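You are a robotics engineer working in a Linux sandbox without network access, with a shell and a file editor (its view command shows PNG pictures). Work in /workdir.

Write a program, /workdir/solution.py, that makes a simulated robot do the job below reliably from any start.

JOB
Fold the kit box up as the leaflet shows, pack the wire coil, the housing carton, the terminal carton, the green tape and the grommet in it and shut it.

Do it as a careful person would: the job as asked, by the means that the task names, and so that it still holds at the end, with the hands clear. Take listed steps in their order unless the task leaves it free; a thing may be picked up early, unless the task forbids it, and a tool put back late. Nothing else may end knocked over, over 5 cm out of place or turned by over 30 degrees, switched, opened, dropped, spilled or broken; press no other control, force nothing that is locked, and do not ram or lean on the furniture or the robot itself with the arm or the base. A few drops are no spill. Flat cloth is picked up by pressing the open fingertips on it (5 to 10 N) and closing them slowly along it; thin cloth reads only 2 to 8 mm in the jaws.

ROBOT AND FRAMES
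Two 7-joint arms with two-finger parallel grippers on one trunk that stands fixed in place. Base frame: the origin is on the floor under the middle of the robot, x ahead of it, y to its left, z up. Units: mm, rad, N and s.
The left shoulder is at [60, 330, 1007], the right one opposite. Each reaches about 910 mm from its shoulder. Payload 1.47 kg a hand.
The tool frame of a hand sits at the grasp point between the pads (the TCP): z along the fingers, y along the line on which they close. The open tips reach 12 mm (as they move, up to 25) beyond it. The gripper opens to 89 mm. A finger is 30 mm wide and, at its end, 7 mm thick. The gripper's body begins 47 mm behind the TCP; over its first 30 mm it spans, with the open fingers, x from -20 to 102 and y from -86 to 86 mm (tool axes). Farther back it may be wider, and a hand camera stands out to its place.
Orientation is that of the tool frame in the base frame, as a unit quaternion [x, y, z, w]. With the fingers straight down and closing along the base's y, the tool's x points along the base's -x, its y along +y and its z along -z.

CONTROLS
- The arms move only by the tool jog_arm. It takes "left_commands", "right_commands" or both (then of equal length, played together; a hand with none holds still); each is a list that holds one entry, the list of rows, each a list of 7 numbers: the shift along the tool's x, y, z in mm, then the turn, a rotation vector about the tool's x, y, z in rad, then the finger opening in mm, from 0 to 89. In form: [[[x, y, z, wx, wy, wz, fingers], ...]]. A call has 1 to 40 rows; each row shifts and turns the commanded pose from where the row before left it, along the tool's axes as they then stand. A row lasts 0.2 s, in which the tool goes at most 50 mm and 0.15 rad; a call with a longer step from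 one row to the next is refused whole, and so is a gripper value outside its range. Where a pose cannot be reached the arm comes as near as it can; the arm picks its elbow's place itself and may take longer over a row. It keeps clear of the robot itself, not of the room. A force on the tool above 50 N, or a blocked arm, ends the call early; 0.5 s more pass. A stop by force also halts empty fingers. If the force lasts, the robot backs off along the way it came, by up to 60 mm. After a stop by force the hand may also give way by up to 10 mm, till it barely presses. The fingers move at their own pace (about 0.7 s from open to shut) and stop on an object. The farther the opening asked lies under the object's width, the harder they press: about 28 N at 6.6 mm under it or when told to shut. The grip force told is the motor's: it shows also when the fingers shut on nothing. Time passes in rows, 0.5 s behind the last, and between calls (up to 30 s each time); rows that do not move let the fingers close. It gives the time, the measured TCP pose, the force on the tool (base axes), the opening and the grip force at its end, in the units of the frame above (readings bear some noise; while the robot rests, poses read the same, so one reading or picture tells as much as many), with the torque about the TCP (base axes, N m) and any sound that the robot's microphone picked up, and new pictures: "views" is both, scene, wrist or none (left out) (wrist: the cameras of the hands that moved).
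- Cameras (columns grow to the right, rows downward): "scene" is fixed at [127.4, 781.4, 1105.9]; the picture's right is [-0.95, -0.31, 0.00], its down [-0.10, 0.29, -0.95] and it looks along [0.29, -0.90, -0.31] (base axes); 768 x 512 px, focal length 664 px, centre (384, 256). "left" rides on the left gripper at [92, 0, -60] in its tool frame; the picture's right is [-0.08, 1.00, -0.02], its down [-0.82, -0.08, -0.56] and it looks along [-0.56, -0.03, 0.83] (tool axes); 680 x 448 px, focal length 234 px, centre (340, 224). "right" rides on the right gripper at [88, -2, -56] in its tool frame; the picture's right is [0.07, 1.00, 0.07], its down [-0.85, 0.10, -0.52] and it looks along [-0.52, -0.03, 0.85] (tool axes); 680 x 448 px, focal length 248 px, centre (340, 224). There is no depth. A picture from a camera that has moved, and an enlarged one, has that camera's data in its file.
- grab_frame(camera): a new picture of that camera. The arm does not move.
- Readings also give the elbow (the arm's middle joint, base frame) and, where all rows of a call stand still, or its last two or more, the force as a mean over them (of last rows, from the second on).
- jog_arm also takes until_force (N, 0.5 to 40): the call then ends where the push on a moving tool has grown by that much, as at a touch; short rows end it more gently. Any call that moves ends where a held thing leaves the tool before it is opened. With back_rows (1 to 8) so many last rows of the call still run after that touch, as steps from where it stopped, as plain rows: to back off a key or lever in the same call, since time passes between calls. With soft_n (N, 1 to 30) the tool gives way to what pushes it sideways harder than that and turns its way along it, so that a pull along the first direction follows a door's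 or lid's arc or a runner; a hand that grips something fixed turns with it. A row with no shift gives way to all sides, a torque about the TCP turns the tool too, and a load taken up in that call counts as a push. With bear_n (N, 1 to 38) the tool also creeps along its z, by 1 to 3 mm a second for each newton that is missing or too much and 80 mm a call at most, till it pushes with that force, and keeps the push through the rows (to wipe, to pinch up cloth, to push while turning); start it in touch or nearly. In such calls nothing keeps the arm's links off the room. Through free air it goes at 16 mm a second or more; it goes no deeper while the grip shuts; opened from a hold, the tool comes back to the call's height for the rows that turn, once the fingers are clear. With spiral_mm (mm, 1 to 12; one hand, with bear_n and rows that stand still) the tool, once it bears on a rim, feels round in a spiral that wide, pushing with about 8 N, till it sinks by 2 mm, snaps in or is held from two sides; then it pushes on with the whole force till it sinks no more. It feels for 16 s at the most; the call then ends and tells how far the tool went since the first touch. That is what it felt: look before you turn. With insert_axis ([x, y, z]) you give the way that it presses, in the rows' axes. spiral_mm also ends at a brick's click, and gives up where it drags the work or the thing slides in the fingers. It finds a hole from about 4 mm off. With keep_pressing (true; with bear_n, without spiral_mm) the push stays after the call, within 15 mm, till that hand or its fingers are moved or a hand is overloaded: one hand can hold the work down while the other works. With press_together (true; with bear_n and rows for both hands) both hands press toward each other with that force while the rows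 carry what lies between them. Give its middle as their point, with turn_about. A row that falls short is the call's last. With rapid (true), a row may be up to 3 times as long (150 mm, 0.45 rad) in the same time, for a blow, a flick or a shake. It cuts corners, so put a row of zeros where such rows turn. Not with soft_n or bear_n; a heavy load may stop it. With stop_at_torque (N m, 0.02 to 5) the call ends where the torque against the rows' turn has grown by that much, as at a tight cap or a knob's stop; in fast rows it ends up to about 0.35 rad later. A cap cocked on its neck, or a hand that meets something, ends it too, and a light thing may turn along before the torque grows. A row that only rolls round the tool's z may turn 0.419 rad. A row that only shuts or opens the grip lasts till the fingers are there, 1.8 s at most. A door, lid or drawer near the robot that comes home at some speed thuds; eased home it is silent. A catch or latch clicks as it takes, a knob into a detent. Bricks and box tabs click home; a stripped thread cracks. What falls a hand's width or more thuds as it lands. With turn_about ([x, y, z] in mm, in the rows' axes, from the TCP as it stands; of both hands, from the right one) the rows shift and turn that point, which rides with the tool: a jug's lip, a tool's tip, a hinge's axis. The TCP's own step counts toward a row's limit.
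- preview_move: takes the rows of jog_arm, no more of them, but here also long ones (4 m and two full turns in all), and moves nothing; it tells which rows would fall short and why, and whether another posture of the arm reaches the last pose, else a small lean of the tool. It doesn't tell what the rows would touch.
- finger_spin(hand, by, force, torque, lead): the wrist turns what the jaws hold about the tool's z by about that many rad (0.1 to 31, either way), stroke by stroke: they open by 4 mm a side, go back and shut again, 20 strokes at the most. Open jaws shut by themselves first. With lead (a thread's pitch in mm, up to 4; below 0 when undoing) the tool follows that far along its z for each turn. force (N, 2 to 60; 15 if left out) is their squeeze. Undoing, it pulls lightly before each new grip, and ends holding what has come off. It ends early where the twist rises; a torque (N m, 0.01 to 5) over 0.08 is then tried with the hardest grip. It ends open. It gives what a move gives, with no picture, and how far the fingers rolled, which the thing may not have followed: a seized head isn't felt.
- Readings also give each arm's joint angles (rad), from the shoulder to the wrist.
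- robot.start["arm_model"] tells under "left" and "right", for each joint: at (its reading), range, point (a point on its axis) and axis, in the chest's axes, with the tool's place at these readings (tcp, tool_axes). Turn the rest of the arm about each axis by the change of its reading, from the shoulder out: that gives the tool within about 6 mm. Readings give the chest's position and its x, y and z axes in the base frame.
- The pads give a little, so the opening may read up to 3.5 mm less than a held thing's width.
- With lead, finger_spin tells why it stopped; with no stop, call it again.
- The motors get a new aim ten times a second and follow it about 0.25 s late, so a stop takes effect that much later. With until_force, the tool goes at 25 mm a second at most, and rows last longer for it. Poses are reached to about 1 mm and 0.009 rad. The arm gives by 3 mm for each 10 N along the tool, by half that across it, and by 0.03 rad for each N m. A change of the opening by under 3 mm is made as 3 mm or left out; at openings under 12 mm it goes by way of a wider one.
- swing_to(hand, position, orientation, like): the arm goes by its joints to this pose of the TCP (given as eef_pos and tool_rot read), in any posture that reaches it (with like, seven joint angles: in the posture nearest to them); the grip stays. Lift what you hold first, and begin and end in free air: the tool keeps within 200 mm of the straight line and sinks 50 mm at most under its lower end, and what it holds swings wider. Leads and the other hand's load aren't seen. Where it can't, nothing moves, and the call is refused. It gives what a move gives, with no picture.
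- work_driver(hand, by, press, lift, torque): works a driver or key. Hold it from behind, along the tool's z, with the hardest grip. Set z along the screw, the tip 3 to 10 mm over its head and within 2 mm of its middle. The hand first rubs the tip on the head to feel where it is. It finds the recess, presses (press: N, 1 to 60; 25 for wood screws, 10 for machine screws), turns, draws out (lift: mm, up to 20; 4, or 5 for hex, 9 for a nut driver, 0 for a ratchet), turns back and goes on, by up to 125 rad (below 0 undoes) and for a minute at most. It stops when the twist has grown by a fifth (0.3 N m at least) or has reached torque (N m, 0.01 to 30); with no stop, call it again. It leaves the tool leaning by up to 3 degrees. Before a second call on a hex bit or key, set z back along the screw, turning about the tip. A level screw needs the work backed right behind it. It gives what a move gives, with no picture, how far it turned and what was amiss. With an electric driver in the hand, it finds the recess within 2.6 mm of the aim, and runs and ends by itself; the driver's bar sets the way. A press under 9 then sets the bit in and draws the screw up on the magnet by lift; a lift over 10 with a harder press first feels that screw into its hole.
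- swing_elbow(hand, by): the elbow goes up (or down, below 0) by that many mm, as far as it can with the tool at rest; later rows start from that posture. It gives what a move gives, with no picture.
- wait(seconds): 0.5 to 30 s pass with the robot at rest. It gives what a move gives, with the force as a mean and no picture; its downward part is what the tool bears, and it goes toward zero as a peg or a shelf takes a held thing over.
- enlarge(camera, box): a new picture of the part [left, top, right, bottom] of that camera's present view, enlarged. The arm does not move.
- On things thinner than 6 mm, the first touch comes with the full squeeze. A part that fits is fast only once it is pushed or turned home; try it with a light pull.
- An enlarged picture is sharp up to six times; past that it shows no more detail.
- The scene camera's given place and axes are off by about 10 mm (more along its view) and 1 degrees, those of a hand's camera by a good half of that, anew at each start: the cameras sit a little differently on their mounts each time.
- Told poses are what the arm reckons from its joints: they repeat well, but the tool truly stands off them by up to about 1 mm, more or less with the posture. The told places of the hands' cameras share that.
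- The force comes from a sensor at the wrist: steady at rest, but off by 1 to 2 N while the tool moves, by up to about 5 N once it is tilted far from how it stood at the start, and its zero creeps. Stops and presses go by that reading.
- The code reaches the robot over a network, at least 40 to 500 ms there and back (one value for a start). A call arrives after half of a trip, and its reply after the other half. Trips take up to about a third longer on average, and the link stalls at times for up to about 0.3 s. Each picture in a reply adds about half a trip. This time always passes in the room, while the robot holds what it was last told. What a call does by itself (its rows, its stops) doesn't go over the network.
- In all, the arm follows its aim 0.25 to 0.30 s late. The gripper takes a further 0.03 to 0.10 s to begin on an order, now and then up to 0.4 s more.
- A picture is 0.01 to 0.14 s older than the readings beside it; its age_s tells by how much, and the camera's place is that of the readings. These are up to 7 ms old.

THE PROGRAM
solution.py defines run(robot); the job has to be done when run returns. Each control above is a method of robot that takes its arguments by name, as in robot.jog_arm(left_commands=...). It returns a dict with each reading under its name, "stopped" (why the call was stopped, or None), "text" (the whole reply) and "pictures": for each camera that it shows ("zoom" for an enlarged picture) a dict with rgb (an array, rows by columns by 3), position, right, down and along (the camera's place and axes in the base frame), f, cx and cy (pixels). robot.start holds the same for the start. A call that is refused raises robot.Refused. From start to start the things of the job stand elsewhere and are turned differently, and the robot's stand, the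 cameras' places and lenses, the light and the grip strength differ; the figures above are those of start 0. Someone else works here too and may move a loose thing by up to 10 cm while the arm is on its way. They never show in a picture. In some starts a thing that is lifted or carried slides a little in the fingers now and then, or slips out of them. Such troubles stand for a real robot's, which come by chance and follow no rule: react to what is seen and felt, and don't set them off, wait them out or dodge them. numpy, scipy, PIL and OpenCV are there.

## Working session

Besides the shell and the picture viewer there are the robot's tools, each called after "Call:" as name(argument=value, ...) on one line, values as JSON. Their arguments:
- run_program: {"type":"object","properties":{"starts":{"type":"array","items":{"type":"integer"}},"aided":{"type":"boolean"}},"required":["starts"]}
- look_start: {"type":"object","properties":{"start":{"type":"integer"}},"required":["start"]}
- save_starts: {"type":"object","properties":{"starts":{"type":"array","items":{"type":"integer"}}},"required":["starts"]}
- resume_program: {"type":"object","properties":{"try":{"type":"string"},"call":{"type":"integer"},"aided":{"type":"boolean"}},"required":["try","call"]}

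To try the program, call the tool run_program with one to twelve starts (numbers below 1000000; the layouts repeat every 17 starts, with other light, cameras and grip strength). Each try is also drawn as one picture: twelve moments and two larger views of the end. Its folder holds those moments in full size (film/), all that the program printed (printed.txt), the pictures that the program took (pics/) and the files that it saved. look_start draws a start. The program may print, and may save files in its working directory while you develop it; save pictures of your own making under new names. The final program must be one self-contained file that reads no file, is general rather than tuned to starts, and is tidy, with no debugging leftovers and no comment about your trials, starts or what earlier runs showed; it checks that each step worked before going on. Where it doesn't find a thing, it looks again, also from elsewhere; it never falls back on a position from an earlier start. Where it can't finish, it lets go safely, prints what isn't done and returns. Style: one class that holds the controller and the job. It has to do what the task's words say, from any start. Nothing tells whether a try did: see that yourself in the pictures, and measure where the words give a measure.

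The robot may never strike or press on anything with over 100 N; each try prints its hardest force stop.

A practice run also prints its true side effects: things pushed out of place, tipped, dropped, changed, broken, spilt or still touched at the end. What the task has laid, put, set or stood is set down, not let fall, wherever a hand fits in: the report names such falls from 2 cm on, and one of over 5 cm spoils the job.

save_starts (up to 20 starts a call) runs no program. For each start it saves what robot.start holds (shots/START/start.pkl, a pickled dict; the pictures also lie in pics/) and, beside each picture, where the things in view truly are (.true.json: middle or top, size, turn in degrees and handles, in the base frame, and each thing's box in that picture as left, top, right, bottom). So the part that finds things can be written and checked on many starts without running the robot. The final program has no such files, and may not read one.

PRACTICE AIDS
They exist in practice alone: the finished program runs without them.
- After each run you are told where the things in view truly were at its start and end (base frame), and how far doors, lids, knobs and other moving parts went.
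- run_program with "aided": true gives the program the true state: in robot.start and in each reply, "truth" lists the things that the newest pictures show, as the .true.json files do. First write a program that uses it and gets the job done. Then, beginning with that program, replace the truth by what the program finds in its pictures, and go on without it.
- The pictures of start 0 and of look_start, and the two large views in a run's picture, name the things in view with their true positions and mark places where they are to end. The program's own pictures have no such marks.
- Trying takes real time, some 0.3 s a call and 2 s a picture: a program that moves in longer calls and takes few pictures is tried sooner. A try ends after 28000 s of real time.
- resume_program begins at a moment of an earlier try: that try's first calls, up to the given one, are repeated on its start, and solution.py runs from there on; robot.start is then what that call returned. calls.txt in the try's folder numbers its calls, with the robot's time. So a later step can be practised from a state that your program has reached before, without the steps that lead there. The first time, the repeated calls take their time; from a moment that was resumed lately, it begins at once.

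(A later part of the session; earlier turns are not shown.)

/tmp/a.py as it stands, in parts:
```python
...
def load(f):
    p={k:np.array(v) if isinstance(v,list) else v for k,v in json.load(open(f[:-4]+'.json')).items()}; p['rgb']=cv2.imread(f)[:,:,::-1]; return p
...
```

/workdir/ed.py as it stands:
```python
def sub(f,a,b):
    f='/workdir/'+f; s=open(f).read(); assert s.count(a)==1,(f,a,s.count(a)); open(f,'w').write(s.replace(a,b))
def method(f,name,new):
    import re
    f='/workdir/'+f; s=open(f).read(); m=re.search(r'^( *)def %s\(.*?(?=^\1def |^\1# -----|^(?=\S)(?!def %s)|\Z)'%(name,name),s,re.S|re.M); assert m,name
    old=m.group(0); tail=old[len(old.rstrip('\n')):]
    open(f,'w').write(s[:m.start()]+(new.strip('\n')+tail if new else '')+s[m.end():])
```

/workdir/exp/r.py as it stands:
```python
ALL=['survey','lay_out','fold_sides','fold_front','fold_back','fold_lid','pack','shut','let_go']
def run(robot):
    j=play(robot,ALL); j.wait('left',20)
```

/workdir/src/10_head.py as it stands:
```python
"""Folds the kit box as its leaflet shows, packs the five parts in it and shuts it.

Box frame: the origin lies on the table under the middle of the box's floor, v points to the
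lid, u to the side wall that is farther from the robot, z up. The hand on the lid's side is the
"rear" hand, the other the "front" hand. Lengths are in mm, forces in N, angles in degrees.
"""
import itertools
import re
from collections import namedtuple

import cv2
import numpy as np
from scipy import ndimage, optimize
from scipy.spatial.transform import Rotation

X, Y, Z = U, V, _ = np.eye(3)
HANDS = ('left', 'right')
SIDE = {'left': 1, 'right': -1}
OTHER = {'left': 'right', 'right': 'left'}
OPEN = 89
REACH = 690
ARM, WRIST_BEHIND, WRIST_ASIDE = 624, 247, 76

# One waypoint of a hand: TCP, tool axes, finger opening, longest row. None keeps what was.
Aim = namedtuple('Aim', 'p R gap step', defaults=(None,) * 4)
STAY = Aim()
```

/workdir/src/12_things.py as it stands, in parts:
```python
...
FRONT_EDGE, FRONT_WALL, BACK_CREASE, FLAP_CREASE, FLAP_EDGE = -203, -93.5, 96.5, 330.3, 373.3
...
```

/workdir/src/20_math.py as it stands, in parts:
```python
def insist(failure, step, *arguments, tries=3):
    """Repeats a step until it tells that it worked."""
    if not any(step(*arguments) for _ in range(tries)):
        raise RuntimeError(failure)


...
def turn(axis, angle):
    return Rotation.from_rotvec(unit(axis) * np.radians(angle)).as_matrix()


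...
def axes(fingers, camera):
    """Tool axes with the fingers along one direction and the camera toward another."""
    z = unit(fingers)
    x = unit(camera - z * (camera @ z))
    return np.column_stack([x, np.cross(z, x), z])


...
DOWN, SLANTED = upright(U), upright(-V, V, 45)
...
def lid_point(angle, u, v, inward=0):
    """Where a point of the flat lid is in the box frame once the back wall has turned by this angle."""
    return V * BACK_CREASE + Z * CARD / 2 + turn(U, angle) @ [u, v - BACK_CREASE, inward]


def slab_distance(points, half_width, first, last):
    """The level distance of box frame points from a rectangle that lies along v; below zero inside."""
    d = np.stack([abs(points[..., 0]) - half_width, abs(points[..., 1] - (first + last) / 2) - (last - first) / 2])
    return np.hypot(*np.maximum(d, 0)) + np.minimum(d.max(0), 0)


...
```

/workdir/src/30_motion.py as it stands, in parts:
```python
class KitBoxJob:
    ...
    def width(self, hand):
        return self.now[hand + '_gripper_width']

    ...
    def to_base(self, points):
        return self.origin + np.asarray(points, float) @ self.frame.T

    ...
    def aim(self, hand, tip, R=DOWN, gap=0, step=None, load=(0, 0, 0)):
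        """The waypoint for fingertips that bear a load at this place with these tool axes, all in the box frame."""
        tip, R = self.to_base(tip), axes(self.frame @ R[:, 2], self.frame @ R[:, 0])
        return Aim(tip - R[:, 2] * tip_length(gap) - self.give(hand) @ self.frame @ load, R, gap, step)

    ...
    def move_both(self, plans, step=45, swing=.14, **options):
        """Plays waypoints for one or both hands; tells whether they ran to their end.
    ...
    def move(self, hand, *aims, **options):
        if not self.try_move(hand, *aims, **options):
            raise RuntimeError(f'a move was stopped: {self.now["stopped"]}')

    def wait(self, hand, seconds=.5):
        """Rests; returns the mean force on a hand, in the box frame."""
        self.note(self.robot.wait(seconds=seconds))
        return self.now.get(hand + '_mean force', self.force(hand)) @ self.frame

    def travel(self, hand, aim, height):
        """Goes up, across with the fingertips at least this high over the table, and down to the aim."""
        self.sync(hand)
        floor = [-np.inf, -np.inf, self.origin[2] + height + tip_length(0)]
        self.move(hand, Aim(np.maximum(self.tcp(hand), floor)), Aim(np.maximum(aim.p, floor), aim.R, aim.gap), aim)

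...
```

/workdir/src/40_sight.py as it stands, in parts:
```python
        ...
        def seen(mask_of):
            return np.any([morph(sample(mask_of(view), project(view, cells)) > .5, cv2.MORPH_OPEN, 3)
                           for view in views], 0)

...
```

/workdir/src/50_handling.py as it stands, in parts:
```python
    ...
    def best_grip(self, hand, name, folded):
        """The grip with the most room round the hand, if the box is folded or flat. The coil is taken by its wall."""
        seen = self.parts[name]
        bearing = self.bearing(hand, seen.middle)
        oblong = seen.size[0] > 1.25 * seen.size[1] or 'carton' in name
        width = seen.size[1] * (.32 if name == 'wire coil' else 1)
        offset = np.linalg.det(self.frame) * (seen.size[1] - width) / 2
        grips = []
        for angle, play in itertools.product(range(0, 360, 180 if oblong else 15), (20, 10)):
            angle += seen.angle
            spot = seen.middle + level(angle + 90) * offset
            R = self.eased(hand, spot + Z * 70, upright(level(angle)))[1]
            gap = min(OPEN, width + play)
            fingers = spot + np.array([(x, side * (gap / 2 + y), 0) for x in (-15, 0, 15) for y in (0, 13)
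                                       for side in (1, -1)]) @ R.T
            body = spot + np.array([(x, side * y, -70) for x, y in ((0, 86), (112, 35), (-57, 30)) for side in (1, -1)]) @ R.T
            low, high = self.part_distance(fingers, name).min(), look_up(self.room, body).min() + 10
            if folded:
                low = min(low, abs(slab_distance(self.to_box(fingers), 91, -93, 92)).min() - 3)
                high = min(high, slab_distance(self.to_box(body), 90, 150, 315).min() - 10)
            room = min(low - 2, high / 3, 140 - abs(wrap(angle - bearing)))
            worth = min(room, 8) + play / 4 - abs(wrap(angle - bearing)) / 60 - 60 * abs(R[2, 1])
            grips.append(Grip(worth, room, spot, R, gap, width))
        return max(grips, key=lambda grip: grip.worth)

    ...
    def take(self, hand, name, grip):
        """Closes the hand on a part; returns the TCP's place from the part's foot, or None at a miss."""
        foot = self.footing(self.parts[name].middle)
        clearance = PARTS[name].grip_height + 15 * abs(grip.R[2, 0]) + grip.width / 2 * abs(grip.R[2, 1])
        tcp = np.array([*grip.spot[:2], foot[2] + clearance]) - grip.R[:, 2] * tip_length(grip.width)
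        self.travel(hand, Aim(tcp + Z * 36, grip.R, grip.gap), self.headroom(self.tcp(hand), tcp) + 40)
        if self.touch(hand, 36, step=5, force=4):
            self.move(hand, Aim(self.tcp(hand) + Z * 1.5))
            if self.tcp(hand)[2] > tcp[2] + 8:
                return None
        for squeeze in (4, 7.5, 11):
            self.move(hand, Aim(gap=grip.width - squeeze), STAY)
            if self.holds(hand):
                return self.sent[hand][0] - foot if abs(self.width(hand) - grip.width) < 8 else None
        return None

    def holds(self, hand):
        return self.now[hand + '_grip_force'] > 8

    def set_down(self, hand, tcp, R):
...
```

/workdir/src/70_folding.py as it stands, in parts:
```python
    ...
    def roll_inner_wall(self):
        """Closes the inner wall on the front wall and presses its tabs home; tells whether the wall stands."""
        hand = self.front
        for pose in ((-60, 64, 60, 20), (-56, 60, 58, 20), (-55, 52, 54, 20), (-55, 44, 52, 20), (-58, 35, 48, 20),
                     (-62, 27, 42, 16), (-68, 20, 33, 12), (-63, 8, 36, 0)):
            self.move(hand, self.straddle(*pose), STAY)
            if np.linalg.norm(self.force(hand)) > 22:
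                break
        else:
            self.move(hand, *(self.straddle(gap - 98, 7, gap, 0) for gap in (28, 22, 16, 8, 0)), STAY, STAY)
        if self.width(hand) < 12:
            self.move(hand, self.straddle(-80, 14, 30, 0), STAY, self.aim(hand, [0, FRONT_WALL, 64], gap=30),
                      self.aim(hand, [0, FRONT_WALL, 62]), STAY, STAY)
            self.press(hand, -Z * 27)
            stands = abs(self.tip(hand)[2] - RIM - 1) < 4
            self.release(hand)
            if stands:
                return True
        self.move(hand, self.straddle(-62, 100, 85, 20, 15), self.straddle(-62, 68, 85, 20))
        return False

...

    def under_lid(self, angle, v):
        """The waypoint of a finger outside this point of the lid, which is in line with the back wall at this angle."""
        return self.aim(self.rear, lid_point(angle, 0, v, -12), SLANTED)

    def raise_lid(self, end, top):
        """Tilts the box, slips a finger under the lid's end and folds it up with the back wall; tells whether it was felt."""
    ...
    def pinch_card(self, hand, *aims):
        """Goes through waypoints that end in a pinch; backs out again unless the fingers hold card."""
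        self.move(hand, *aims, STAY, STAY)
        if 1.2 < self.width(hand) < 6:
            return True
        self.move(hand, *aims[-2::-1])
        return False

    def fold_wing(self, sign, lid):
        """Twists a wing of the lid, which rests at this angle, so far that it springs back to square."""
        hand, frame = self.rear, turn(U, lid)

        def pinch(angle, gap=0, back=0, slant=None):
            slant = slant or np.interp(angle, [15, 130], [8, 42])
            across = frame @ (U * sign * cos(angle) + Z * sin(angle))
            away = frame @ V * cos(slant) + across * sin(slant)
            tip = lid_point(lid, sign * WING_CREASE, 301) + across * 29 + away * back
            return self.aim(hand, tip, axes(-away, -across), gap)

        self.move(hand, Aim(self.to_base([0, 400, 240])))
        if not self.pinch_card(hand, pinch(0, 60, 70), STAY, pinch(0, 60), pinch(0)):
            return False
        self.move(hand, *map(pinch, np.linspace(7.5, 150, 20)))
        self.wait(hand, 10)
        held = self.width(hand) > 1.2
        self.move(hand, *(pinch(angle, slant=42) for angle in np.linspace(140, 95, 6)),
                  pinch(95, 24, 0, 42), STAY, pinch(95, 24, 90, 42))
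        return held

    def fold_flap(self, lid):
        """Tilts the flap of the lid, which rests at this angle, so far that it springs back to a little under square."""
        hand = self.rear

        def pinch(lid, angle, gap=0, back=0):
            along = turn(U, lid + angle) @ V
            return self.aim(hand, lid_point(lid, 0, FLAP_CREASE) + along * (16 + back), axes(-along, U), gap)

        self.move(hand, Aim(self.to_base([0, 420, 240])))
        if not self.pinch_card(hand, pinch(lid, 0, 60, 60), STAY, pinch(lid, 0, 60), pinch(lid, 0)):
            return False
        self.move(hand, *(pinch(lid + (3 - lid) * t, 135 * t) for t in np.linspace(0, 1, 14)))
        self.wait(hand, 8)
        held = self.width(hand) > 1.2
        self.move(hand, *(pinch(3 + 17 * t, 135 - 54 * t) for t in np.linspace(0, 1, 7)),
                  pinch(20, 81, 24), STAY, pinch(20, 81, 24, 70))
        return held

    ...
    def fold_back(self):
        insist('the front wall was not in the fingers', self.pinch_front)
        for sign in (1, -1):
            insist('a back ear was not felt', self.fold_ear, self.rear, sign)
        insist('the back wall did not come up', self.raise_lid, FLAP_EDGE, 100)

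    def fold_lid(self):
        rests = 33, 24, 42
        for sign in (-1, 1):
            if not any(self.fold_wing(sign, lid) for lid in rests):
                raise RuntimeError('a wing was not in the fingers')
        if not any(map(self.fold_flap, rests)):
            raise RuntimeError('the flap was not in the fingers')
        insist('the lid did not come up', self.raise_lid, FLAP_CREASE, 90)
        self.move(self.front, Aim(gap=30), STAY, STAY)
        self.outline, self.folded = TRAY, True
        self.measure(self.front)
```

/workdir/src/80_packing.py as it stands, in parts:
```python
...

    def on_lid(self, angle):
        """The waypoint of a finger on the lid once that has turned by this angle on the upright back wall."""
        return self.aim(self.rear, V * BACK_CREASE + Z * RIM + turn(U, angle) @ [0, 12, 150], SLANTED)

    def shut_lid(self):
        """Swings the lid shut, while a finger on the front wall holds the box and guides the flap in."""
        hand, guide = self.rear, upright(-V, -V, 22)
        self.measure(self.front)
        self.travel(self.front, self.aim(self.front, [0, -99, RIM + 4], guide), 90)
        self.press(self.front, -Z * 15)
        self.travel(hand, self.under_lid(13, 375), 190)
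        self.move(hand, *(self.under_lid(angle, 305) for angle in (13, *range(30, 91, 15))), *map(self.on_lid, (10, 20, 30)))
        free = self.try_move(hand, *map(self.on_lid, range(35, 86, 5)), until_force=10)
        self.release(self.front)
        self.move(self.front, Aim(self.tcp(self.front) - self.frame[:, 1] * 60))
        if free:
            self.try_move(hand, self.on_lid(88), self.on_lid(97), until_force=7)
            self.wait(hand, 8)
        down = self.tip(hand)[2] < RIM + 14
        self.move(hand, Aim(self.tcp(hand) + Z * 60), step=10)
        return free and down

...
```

```bash
cd /workdir && sed -n '/== lay_out/,/== fold_lid/p' runs/055_start20/log.txt | cut -c1-150
```

```text
82 t163 == lay_out  
85 t166   fit_outline  0.93  
88 t175     press l (33.0 46.4 11.4) F(2.1 -0.5 30.1) w53.5/8  
89 t176     catch_edge r (-139.5 29.2 8.9) F(0.0 0.1 0.8) w50.0/0  
90 t178     catch_edge r (-140.7 29.2 3.1) F(0.3 -0.4 0.4) w49.5/0  
91 t180     catch_edge r (-158.5 27.9 -0.4) F(-10.0 -0.0 0.9) w50.0/0  
92 t185     fold_side r (-75.7 -25.3 29.2) F(-6.3 0.6 6.8) w0.0/15 lbe -4 lfe -4 LS 137 box 2.7 2.0 0.1
94 t188     fold_side r (-71.3 -25.4 24.2) F(-8.0 1.0 12.6) w0.0/15 lbe -27 lfe -27 LS 146 
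95 t189     fold_side r (-70.8 -25.1 23.4) F(-7.6 1.6 12.1) w0.0/16 lbe -31 lfe -31 
96 t191     fold_side r (-70.1 -25.3 22.1) F(-5.5 2.7 10.7) w0.0/15 lbe -41 lfe -41 LS 150 
97 t192     fold_side r (-70.3 -25.4 22.6) F(-4.3 2.6 7.7) w0.0/15  
98 t200   wait  -4.34 2.62 7.57 r (-70.3 -25.5 22.6) F(-4.4 2.5 7.6) w0.0/15  
99 t202     fold_side r (-126.6 -2.4 41.4) F(-0.1 -0.2 0.3) w0.0/17 lbe -20 lfe -20 LS 89 
   ! 101 stopped in row 3 (left hand): the held thing left the tool; the commanded pose is now the measured one None
104 t211   fit_outline  0.95  box -0.1 1.6 0.1
107 t220     press r (-36.4 -46.4 11.2) F(-2.0 1.2 29.7) w52.5/5 LS 85 
108 t222     catch_edge l (140.1 -28.9 8.8) F(0.1 -0.0 -0.2) w50.0/0  
109 t223     catch_edge l (139.4 -28.8 4.0) F(0.1 -0.2 0.1) w50.0/0  
110 t226     catch_edge l (158.9 -30.7 0.5) F(10.4 -1.0 4.9) w50.5/1  
111 t231     fold_side l (76.0 24.8 30.6) F(6.0 -2.9 5.4) w0.0/15 rbe -3 rfe -3 RS 137 box -2.0 2.2 0.8
113 t233     fold_side l (71.4 24.9 25.7) F(7.7 -2.1 12.9) w0.0/15 rbe -25 rfe -25 RS 146 
114 t235     fold_side l (70.4 24.9 23.9) F(8.4 -2.9 11.8) w0.0/15 rbe -37 rfe -37 RS 149 
115 t236     fold_side l (70.0 24.9 23.1) F(6.7 -2.6 8.6) w0.0/15 rbe -43 rfe -43 
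116 t244   wait  6.09 -2.77 7.73 l (69.7 25.0 22.7) F(5.6 -2.9 7.5) w0.0/15 rbe -46 rfe -47 RS 151 
117 t246     fold_side l (125.9 2.2 42.4) F(0.1 0.2 0.0) w0.0/17 rbe -24 rfe -24 RS 90 
117 t246 == fold_sides  
118 t248     release l (148.7 0.0 81.6) F(0.2 -0.2 0.1) w4.0/0  
   ! 120 stopped in row 3 (right hand): the held thing left the tool; the commanded pose is now the measured one None
123 t257   fit_outline  0.95  box -0.0 0.6 -0.0
126 t265     press l (-2.0 50.4 11.5) F(0.8 -1.0 30.6) w53.2/7  
128 t271     fold_ear r (56.4 -60.3 21.9) F(-0.6 -1.0 0.5) w0.0/16 rfe 153 RS 86 
129 t274   wait  -0.66 -0.49 0.59 r (56.6 -59.9 22.2) F(-0.7 -0.4 0.6) w0.0/17  
130 t277     fold_ear r (58.3 -124.9 80.7) F(-0.1 -0.8 0.0) w0.0/17 rfe 86 
131 t279   wait  -0.07 -0.48 0.13 r (58.4 -124.8 80.8) F(0.0 -0.6 0.0) w0.0/17  
133 t286     fold_ear r (-57.0 -60.2 23.4) F(0.9 -0.6 0.8) w0.0/17 lfe 152 
134 t289   wait  0.97 -0.49 0.68 r (-56.9 -60.7 23.3) F(0.9 -0.4 0.5) w0.0/17  
135 t291     fold_ear r (-57.7 -125.7 83.1) F(-0.2 -0.5 0.2) w0.0/17 lfe 86 
136 t293   wait  0.36 -0.45 0.46 r (-57.8 -125.4 82.8) F(0.5 -0.6 0.4) w0.0/17  
138 t297     catch_edge r (1.5 -199.9 8.2) F(0.6 -0.2 0.7) w50.0/0  
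139 t299     catch_edge r (0.9 -200.1 3.3) F(0.2 -0.0 0.4) w50.0/0  
140 t301     catch_edge r (0.5 -219.0 0.1) F(0.2 -7.6 2.6) w50.0/1  
141 t309     raise_front r (-0.2 -74.3 68.7) F(1.5 -1.4 2.5) w0.0/15 FW 73 in 11 top 79 
142 t310     raise_front r (-0.4 -71.4 65.4) F(0.7 -1.0 3.6) w0.0/15 FW 75 lfe 89 rfe 88 top 81 
   ! 144 stopped in row 4 (right hand): the held thing left the tool; the commanded pose is now the measured one None
144 t313     raise_front r (-0.0 -70.0 65.1) F(-0.3 -1.5 1.8) w0.0/17 FW 76 in 9 
145 t317     raise_front r (0.2 -93.4 64.0) F(0.2 -0.2 2.5) w60.5/1 FW 73 lfe 87 top 85 
146 t318     roll_inner_wall r (0.5 -88.8 53.8) F(0.4 -0.9 2.1) w60.5/0 FW 75 in 8 top 83 
147 t320     roll_inner_wall r (0.2 -83.5 50.0) F(-0.6 -1.1 2.9) w58.0/1 FW 78 lfe 92 rfe 92 top 85 
148 t321     roll_inner_wall r (0.4 -80.6 43.8) F(-0.2 -0.9 3.3) w54.5/1 in 11 LS 88 RS 88 top 90 
149 t322     roll_inner_wall r (0.5 -79.5 38.7) F(-2.1 -1.7 7.8) w52.5/2 in 16 LS 90 RS 90 
   ! 150 stopped in row 3 (right hand): the held thing left the tool; the commanded pose is now the measured one None
150 t324     roll_inner_wall r (0.6 -78.2 32.4) F(1.0 -0.3 2.6) w48.8/2 FW 80 in 36 top 80 
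   ! 151 stopped in row 4 (right hand): the held thing left the tool; the commanded pose is now the measured one None
151 t326     roll_inner_wall r (0.8 -79.5 23.9) F(1.1 1.1 3.0) w41.2/1 FW 85 in 57 lfe 89 rfe 89 top 75 
   ! 152 stopped in row 3 (right hand): the held thing left the tool; the commanded pose is now the measured one None
152 t328     roll_inner_wall r (-0.2 -84.1 15.5) F(1.6 1.8 1.6) w33.5/1 FW 88 in 62 top 86 
153 t329     roll_inner_wall r (-0.1 -80.9 7.4) F(-0.0 1.2 0.8) w37.2/1 in 57 top 92 
154 t331     roll_inner_wall r (-0.4 -92.8 7.4) F(0.9 8.7 1.8) w9.5/21 FW 90 in 109 top 71 
155 t334     roll_inner_wall r (0.1 -94.2 61.4) F(0.1 -0.4 0.3) w0.0/15 in 102 top 77 
   ! 156 None click, click
156 t336     press r (-2.9 -95.3 53.4) F(1.1 -0.4 25.7) w0.0/15 in 96 top 83 
157 t337     release r (6.4 -90.9 75.1) F(0.3 -0.1 0.0) w2.8/0  
157 t337 == fold_front  
158 t339     release l (9.0 46.7 35.3) F(-0.2 -0.2 0.4) w54.5/0  
162 t347   fit_outline  0.93  
164 t353     pinch_front r (-1.2 -93.6 14.5) F(0.3 -0.3 0.4) w9.5/20  
166 t360     fold_ear l (57.4 59.9 22.2) F(-0.6 0.1 0.5) w0.0/15 rbe 154 
167 t363   wait  -0.76 0.12 0.23 l (57.4 60.4 22.2) F(-0.7 0.3 0.3) w0.0/15  
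168 t366     fold_ear l (58.2 124.7 82.6) F(-0.2 0.1 0.1) w0.0/15 rbe 86 
169 t367   wait  -0.17 0.08 0.13 l (58.2 124.9 82.2) F(-0.3 0.1 0.1) w0.0/15  
171 t374     fold_ear l (-57.0 61.2 21.7) F(0.3 0.3 0.3) w0.0/16 lbe 154 box -0.1 -0.6 0.3
172 t376   wait  0.36 -0.00 0.17 l (-57.0 61.4 21.5) F(0.2 0.1 0.4) w0.0/15  
173 t379     fold_ear l (-57.3 125.7 82.2) F(0.1 -0.1 0.6) w0.0/15 lbe 87 
174 t380   wait  -0.16 -0.15 0.16 l (-57.3 125.8 81.6) F(-0.2 -0.2 0.2) w0.0/15  
176 t387     raise_lid r (-1.3 -97.8 27.6) F(-0.0 -0.3 -0.7) w9.5/21  box -0.2 -3.5 0.1 T15
177 t389     raise_lid l (-1.1 332.4 71.0) F(-0.2 0.2 0.2) w0.0/15  
178 t391     raise_lid l (-0.3 317.6 87.1) F(-0.2 0.4 -0.4) w0.0/15 lid 13 flap 2 box 0.6 -1.0 -0.0 T1
179 t393     raise_lid l (-0.1 71.5 209.3) F(-0.1 0.8 -0.1) w0.0/15 lid 57 box 0.5 -1.0 -0.1
180 t397   wait  -0.13 0.63 0.20 l (-0.5 71.6 208.9) F(-0.2 0.6 0.2) w0.0/15  
181 t399     raise_lid l (0.1 379.1 131.2) F(-0.4 -0.1 0.1) w0.0/15 lid 25 
182 t401   wait  -0.35 -0.06 0.27 l (0.1 379.2 131.2) F(-0.3 -0.1 0.3) w0.0/16  
182 t401 == fold_back  
183 t402     fold_wing l (-0.3 382.4 222.9) F(-0.6 -0.0 0.2) w0.0/15  
184 t407     pinch_card l (-115.5 267.8 112.1) F(-0.4 0.1 0.3) w3.5/18  
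185 t412     fold_wing l (-61.0 260.8 124.7) F(-1.5 1.5 1.5) w3.5/18 lw 146 flap -31 box 0.6 -2.1 -0.4 T1
186 t422   wait  -1.07 2.30 1.35 l (-61.3 260.5 124.6) F(-1.0 2.2 1.3) w3.5/18  
187 t427     fold_wing l (-78.3 276.5 223.1) F(-0.4 -0.1 0.0) w24.0/0 lw 87 flap -16 box 0.6 -1.0 -0.2 T1
188 t429     fold_wing l (0.5 393.0 216.1) F(-0.3 -0.1 0.1) w24.0/0  
189 t433     pinch_card l (116.6 266.7 111.9) F(0.2 0.7 0.2) w3.5/18  
190 t438     fold_wing l (62.6 260.6 123.7) F(1.3 2.3 1.4) w3.5/18 flap -34 rw 145 box -0.4 -1.9 0.7
191 t449   wait  1.13 2.29 1.07 l (62.6 260.7 123.8) F(1.1 2.3 1.0) w3.5/18  box -0.4 -1.9 0.7 T1
192 t453     fold_wing l (79.2 275.5 222.4) F(-0.2 0.0 -0.1) w24.0/0 flap -18 rw 87 box 0.6 -1.0 0.1
193 t455     fold_flap l (2.9 413.2 214.5) F(-0.4 -0.2 0.3) w24.0/0  
194 t460     pinch_card l (-0.0 305.6 136.6) F(-0.2 -1.6 0.2) w2.8/18 lid 22 flap -6 box -0.0 0.1 -0.0
195 t466     fold_flap l (1.3 317.0 23.9) F(-0.7 -4.4 0.8) w3.2/18 lid 3 flap 133 box -0.1 1.1 0.0
196 t475   wait  -0.49 -4.67 0.57 l (1.3 317.0 23.8) F(-0.5 -4.6 0.6) w3.2/18  
197 t478     fold_flap l (-0.2 300.5 164.6) F(-0.4 0.0 -0.1) w24.0/0 lid 12 flap 77 box 0.6 -1.0 0.1
199 t485     raise_lid r (-0.7 -97.9 26.7) F(0.6 -0.6 -0.9) w9.5/21  box 0.7 -3.6 -0.0 T15
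200 t486     raise_lid l (0.5 290.9 72.4) F(0.0 0.0 0.3) w0.0/17  
201 t488     raise_lid l (0.4 275.5 88.2) F(-0.3 0.1 0.2) w0.0/17 lid 21 box 0.2 -1.0 -0.2
202 t490     raise_lid l (1.0 108.3 210.2) F(-0.3 0.5 0.1) w0.0/15 lid 49 box 0.1 -1.0 -0.1 T1
203 t494   wait  -0.23 0.61 0.26 l (1.0 108.7 210.1) F(-0.2 0.6 0.3) w0.0/15  
204 t496     raise_lid l (0.4 341.1 112.8) F(-0.1 -0.2 0.6) w0.0/17 lid 17 box 0.2 -1.0 -0.1
205 t498   wait  -0.14 -0.10 0.49 l (0.6 341.4 112.8) F(-0.2 -0.2 0.5) w0.0/17  
210 t508   fit_outline  0.69  box 1.5 0.1 0.0
210 t508   fit_outline  0.69  
213 t512   fit_outline  1.00  box 0.1 0.9 0.1
213 t512 == fold_lid  
```

```bash
cd /workdir && cat dev.py vs.py ed.py mk.sh; python3 - <<'E'
import pickle, numpy as np, cv2
from PIL import Image
ims=[]
for s,n in ((30,210),(20,216),(29,217)):
    V=pickle.load(open(f'runs/055_start{s}/views.pkl','rb'))
    v=[v for v in V if v['n']==n][0]
    t=v['truth']['wire coil']; print(t)
    d=(np.array(t['centre'])-v['eye'])@v['axes']; c=(v['centre']+v['f']*d[:2]/d[2]).astype(int)
    im=v['rgb'][max(0,c[1]-60):c[1]+60,c[0]-60:c[0]+60]; ims.append(cv2.resize(im,(420,420),interpolation=cv2.INTER_CUBIC))
Image.fromarray(np.hstack(ims)).save('v/m.png')
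E
```

```text
import pickle,glob,re,sys,time
exec(''.join(open(f).read() for f in sorted(glob.glob('/workdir/src/*.py'))))
from vs import sheet
np.set_printoptions(precision=2, suppress=True, linewidth=200)
def surveys(pat='runs/04[89]_start*/survey.pkl'):
    for f in sorted(glob.glob('/workdir/'+pat),key=lambda f:int(re.findall(r'start(\d+)',f)[0])):
        yield int(re.findall(r'start(\d+)',f)[0]),pickle.load(open(f,'rb'))
LOC={'kit box':(0,0),'kit box lid':(0,239.5),'kit box back wall':(0,122.5),'kit box lid flap':(0,351.5),'kit box left side':(-117,0),'kit box right side':(117,0),'kit box front wall':(0,-122.5),'kit box inner wall':(0,-179.5),'kit box left front ear':(-117.5,-122.5),'kit box left back ear':(-117.5,121.5),'kit box left lid wing':(-107,243),'kit box right lid wing':(107,243)}
def truepose(T):
    A=np.array([LOC[k] for k in LOC if k in T],float); C=np.array([T[k]['centre'][:2] for k in LOC if k in T])
    a=A-A.mean(0); c=C-C.mean(0); yaw=np.degrees(np.arctan2((a[:,0]*c[:,1]-a[:,1]*c[:,0]).sum(),(a*c).sum()))
    B=turn(Z,yaw); o=C.mean(0)-B[:2,:2]@A.mean(0)
    return np.array([*o,T['kit box']['foot_top_z'][0]]),yaw
def job():
    j=KitBoxJob.__new__(KitBoxJob); j.flat=np.ones(len(OUTLINE),bool); j.bare=j.card_tint=None; j.parts={}; j.packed=[]
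    j.shoulder=lambda h:np.array([60,330.*SIDE[h],1007]); return j
import pickle,sys,cv2,numpy as np
def sheet(ims,c,w,name='/workdir/v/m.png',tags=None):
    o=[]
    for i,im in enumerate(ims):
        im=cv2.resize(np.ascontiguousarray(im),(w,w*im.shape[0]//im.shape[1]),interpolation=cv2.INTER_AREA)
        if tags: cv2.putText(im,str(tags[i]),(4,16),0,.55,(255,255,0),2)
        o.append(im)
    while len(o)%c: o.append(o[0]*0)
    cv2.imwrite(name,np.vstack([np.hstack(o[i:i+c]) for i in range(0,len(o),c)])[:,:,::-1])
if __name__=='__main__':
    V=pickle.load(open(sys.argv[1],'rb'))[1:]
    sheet([v['rgb'] for v in V],4,460,tags=[v['hand'][0]+' '+v['tag'] for v in V])
def sub(f,a,b):
    f='/workdir/'+f; s=open(f).read(); assert s.count(a)==1,(f,a,s.count(a)); open(f,'w').write(s.replace(a,b))
def method(f,name,new):
    import re
    f='/workdir/'+f; s=open(f).read(); m=re.search(r'^( *)def %s\(.*?(?=^\1def |^\1# -----|^(?=\S)(?!def %s)|\Z)'%(name,name),s,re.S|re.M); assert m,name
    old=m.group(0); tail=old[len(old.rstrip('\n')):]
    open(f,'w').write(s[:m.start()]+(new.strip('\n')+tail if new else '')+s[m.end():])
#!/bin/bash
cat /workdir/src/*.py "$@" > /workdir/solution.py; python3 -m py_compile /workdir/solution.py
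{'name': 'wire coil', 'centre': [726.0, -273.0, 753.0], 'corners': [[688.0, -266.0, 760.0], [721.0, -311.0, 760.0], [761.0, -287.0, 760.0], [736.0, -236.0, 760.0]], 'top_z': 762.0}
{'name': 'wire coil', 'centre': [782.0, -339.0, 746.0], 'corners': [[749.0, -322.0, 753.0], [767.0, -373.0, 753.0], [818.0, -351.0, 753.0], [790.0, -303.0, 753.0]], 'top_z': 755.0}
{'name': 'wire coil', 'centre': [345.0, -465.0, 745.0], 'corners': [[306.0, -451.0, 752.0], [334.0, -505.0, 752.0], [385.0, -473.0, 752.0], [362.0, -429.0, 752.0]], 'top_z': 754.0}
```

View /workdir/v/m.png

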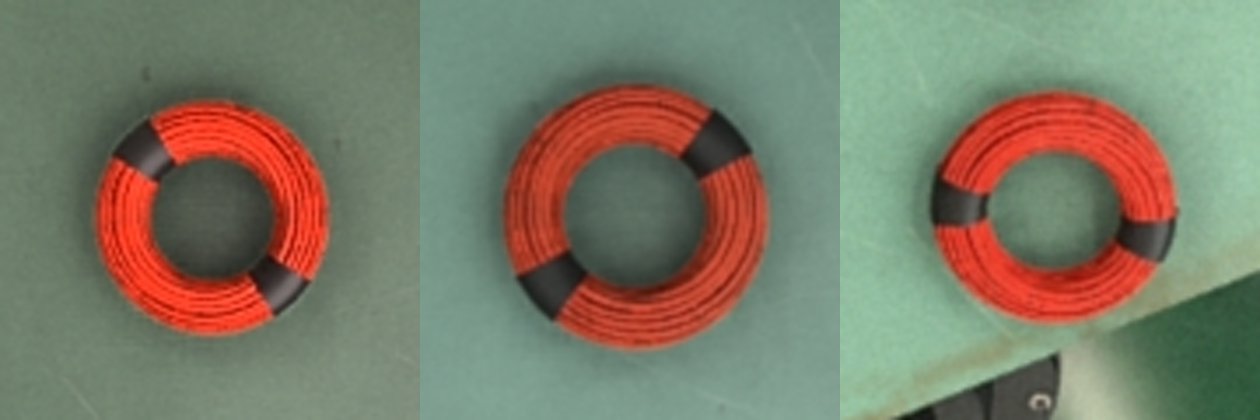

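```bash
cd /workdir; for d in runs/05[345]_start*; do echo "## $d"; grep -E "raise_lid l|pinch_card" $d/log.txt | cut -c1-130 | sed -n '2,5p;9,11p'; done; python3 - <<'E'
import pickle
for s in (30,20,29):
    V=pickle.load(open(f'/workdir/runs/055_start{s}/views.pkl','rb'))
    for v in V:
        if v['n']>195 and v['n']<218: print(s,v['n'],{k[8:]:t['now'] for k,t in v['truth'].items() if 'now' in t})
E
```

```text
## runs/053_start20
## runs/053_start25
159 t364     raise_lid l (0.0 286.5 86.5) F(0.4 3.6 0.6) w0.0/22 lid 26 box -1.0 -3.1 -0.1
160 t366     raise_lid l (-0.2 71.8 209.4) F(0.1 0.6 -1.0) w0.0/23 lid 24 flap 1 box -1.3 -0.5 -0.0
161 t370     raise_lid l (-0.5 72.1 209.4) F(-0.1 0.6 -0.6) w0.0/22 lid 22 
162 t373     raise_lid l (-0.6 360.8 152.9) F(-0.1 -0.2 -0.9) w0.0/22 lid 8 
184 t466     raise_lid l (-1.0 108.7 209.6) F(0.0 0.1 -0.7) w0.0/22  
185 t468     raise_lid l (-0.5 360.8 151.9) F(-0.0 -0.1 -1.0) w0.0/22 lid 8 
## runs/053_start30
## runs/054_start20
## runs/055_start20
178 t391     raise_lid l (-0.3 317.6 87.1) F(-0.2 0.4 -0.4) w0.0/15 lid 13 flap 2 box 0.6 -1.0 -0.0 T1
179 t393     raise_lid l (-0.1 71.5 209.3) F(-0.1 0.8 -0.1) w0.0/15 lid 57 box 0.5 -1.0 -0.1
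181 t399     raise_lid l (0.1 379.1 131.2) F(-0.4 -0.1 0.1) w0.0/15 lid 25 
184 t407     pinch_card l (-115.5 267.8 112.1) F(-0.4 0.1 0.3) w3.5/18  
201 t488     raise_lid l (0.4 275.5 88.2) F(-0.3 0.1 0.2) w0.0/17 lid 21 box 0.2 -1.0 -0.2
202 t490     raise_lid l (1.0 108.3 210.2) F(-0.3 0.5 0.1) w0.0/15 lid 49 box 0.1 -1.0 -0.1 T1
204 t496     raise_lid l (0.4 341.1 112.8) F(-0.1 -0.2 0.6) w0.0/17 lid 17 box 0.2 -1.0 -0.1
## runs/055_start29
165 t379     raise_lid l (-0.1 318.3 87.6) F(0.3 0.8 -1.0) w0.0/22 lid 14 flap 2 box 1.2 -0.3 0.2 T1
166 t382     raise_lid l (0.2 72.2 209.5) F(0.7 0.9 -0.1) w0.0/23 lid 56 box 1.1 -0.3 0.2
168 t388     raise_lid l (0.0 380.7 132.5) F(0.6 1.0 -0.1) w0.0/23  
172 t396     raise_lid l (-0.9 332.8 71.0) F(0.4 0.5 0.3) w0.0/23 lid 24 
179 t416     pinch_card l (-113.9 270.3 114.0) F(-0.6 6.9 5.3) w0.0/22  box 1.4 -3.3 0.0
180 t418     pinch_card l (-124.8 325.9 150.9) F(0.8 0.2 0.2) w60.5/0  box 0.0 0.5 0.1
182 t423     pinch_card l (-115.7 283.2 84.3) F(0.6 1.0 0.4) w3.5/25  
## runs/055_start30
180 t392     pinch_card r (-116.2 266.9 112.9) F(0.5 -0.6 0.5) w2.7/25  
185 t419     pinch_card r (116.5 267.2 112.6) F(0.1 -0.9 0.4) w2.7/25  
190 t445     pinch_card r (-0.3 306.1 136.4) F(0.5 -0.8 0.2) w2.7/25 lid -1 flap -0 
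195 t469     raise_lid l (0.1 -95.9 27.1) F(-0.6 -1.3 -0.7) w9.5/28  box 0.0 -1.3 -0.4 T15
30 206 {'right side': 90.0, 'wall top': 87.1, 'right front ear': 89.6, 'inner wall': 92.1, 'front wall': 89.5, 'right back ear': 90.7, 'left front ear': 89.6, 'left side': 90.0, 'back wall': 26.6}
30 210 {'left lid wing': 88.0, 'lid flap': 79.4, 'lid': -0.8, 'wall top': 87.1, 'right front ear': 89.6, 'front wall': 89.5, 'inner wall': 92.1, 'left back ear': 87.5}
20 210 {'wall top': 83.4, 'left side': 90.4, 'left front ear': 89.6, 'inner wall': 95.7, 'front wall': 89.5, 'lid flap': 77.1, 'right front ear': 89.6, 'left back ear': 86.9, 'right side': 90.6}
20 213 {'lid flap': 77.1, 'wall top': 83.4, 'left side': 90.4, 'lid': 16.9, 'left lid wing': 86.6, 'right lid wing': 86.6, 'left front ear': 89.6, 'inner wall': 95.7, 'front wall': 89.5}
20 216 {'lid flap': 77.1, 'lid': 16.9, 'left lid wing': 86.6, 'right lid wing': 86.6, 'right front ear': 89.6, 'wall top': 83.4, 'front wall': 89.5, 'back wall': 16.7, 'inner wall': 95.7}
29 214 {'wall top': 86.4, 'left side': 90.1, 'left front ear': 89.6, 'inner wall': 92.7, 'front wall': 89.5, 'left back ear': 88.5, 'right front ear': 89.6, 'right side': 90.1, 'right back ear': 86.0}
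29 217 {'lid flap': 79.2, 'wall top': 86.4, 'left front ear': 89.6, 'front wall': 89.5, 'inner wall': 92.7, 'right front ear': 89.6, 'lid': 15.8, 'left lid wing': 86.6, 'right lid wing': 86.8}
```

```bash
cd /workdir && grep -c click runs/05[35]_start*/log.txt; grep click runs/05[35]_start*/log.txt; cp -r src old/src_055 && python3 - <<'E'
from ed import *
sub('src/10_head.py','import itertools\n','import contextlib\nimport itertools\n')
sub('src/20_math.py','''def slab_distance(''','''def tilted(angle, point):
    """Where a point of the box is once the box is lifted by its front wall and tilted by this angle."""
    return V * FRONT_WALL + Z * angle * .6 + turn(U, angle) @ (point - V * FRONT_WALL)


def slab_distance(''')
f='src/70_folding.py'
sub(f,"self.aim(hand, [0, FRONT_WALL, 62]), STAY, STAY)","self.aim(hand, [0, FRONT_WALL + 3, 62]), STAY, STAY)")
method(f,'under_lid','''
    def on_flap(self, lid, flap=0, gap=0, back=0, tilt=0):
        """The waypoint of the rear hand on the flap, at these angles of the lid, the flap and the whole box."""
        along = turn(U, tilt + lid + flap) @ V
        return self.aim(self.rear, tilted(tilt, lid_point(lid, 0, FLAP_CREASE)) + along * (16 + back), axes(-along, U), gap)
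''')
method(f,'raise_lid','''
    def raise_back(self):
        """Tilts the box to take its flap, and swings the lid up taut so that the back wall folds; tells whether it held."""
        hand = self.rear

        def box(tilt):
            return self.aim(self.front, tilted(tilt, V * FRONT_WALL + Z * 15), turn(U, tilt) @ DOWN)

        self.travel(hand, self.on_flap(-5, 0, 80, 75, 22), 190)
        self.move(self.front, *map(box, range(2, 23, 2)))
        if not any(self.pinch_card(hand, self.on_flap(sag, 0, 80, 60, 22), STAY, self.on_flap(sag, 0, 80, 0, 22),
                                   self.on_flap(sag, tilt=22)) for sag in (-5, -12, 0)):
            self.move(self.front, *map(box, range(20, -1, -2)))
            return False
        tilts = range(22, -1, -2)
        self.move_both({self.front: [box(tilt) for tilt in tilts],
                        hand: [self.on_flap(28 - 1.5 * tilt, back=3, tilt=tilt) for tilt in tilts]})
        self.move(hand, *(self.on_flap(lid, back=3) for lid in range(35, 96, 6)))
        self.wait(hand, 8)
        held = self.width(hand) > 1.2
        self.move(hand, *map(self.on_flap, range(89, 34, -6)), self.on_flap(35, 0, 60), STAY, self.on_flap(35, 0, 60, 70))
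        return held
''')
sub(f,"pinch(0, 60, 70), STAY, pinch(0, 60), pinch(0))","pinch(0, 80, 70), STAY, pinch(0, 80), pinch(0))")
method(f,'fold_flap','''
    def fold_flap(self, lid):
        """Tilts the flap of the lid, which rests at this angle, so far that it springs back to a little under square."""
        hand, pinch = self.rear, self.on_flap
        self.move(hand, Aim(self.to_base([0, 420, 240])))
        if not self.pinch_card(hand, pinch(lid, 0, 80, 60), STAY, pinch(lid, 0, 80), pinch(lid)):
            return False
        self.move(hand, *(pinch(lid + (3 - lid) * t, 135 * t) for t in np.linspace(0, 1, 14)))
        self.wait(hand, 8)
        self.move(hand, *(pinch(3 + 42 * t, 135 - 54 * t) for t in np.linspace(0, 1, 9)))
        self.wait(hand, 3)
        held = self.width(hand) > 1.2
        self.move(hand, pinch(35, 81), pinch(25, 81), pinch(25, 81, 24), STAY, pinch(25, 81, 24, 70))
        return held
''')
sub(f,"insist('the back wall did not come up', self.raise_lid, FLAP_EDGE, 100)","insist('the back wall did not come up', self.raise_back, tries=1)")
sub(f,"        insist('the lid did not come up', self.raise_lid, FLAP_CREASE, 90)\n","")
sub(f,"rests = 33, 24, 42","rests = 33, 21, 45")
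f='src/80_packing.py'
sub(f,"    def on_lid(self, angle):",'''    def under_lid(self, angle, v):
        """The waypoint of a finger outside this point of the lid, which is in line with the back wall at this angle."""
        return self.aim(self.rear, lid_point(angle, 0, v, -12), SLANTED)

    def on_lid(self, angle):''')
sub(f,"""self.travel(hand, self.under_lid(13, 375), 190)
        self.move(hand, *(self.under_lid(angle, 305) for angle in (13, *range(30, 91, 15))), *map(self.on_lid, (10, 20, 30)))
""","""self.travel(hand, self.under_lid(7, 375), 190)
        self.move(hand, *(self.under_lid(angle, 305) for angle in (8, 30, 45)))
        self.move(hand, self.under_lid(60, 275), self.under_lid(75, 240), self.under_lid(92, 215))
        self.wait(hand, 8)
        self.move(hand, *map(self.on_lid, (2, 10, 20, 30)))
""")
f='src/50_handling.py'
sub(f,"""        width = seen.size[1] * (.32 if name == 'wire coil' else 1)
""","""        width, curve = (seen.size[1] * .22, 12) if name == 'wire coil' else (seen.size[1], 0)
""")
sub(f,"gap = min(OPEN, width + play)","gap = min(OPEN, width + curve + play)")
sub(f,"""            if self.holds(hand):
                return self.sent[hand][0] - foot if abs(self.width(hand) - grip.width) < 8 else None
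        return None

    def holds(self, hand):
        return self.now[hand + '_grip_force'] > 8
""","""            if self.holds(hand, 11):
                break
        return self.sent[hand][0] - foot if self.holds(hand) and abs(self.width(hand) - grip.width) < 10 else None

    def holds(self, hand, force=5):
        return self.now[hand + '_grip_force'] > force
""")
E
./mk.sh exp/h.py exp/r.py
```

```text
runs/053_start20/log.txt:0
runs/053_start25/log.txt:1
runs/053_start30/log.txt:0
runs/055_start20/log.txt:1
runs/055_start29/log.txt:1
runs/055_start30/log.txt:1
runs/053_start25/log.txt:   ! 139 None click, click
runs/055_start20/log.txt:   ! 156 None click, click
runs/055_start29/log.txt:   ! 143 None click, click
runs/055_start30/log.txt:   ! 147 None click, click
```

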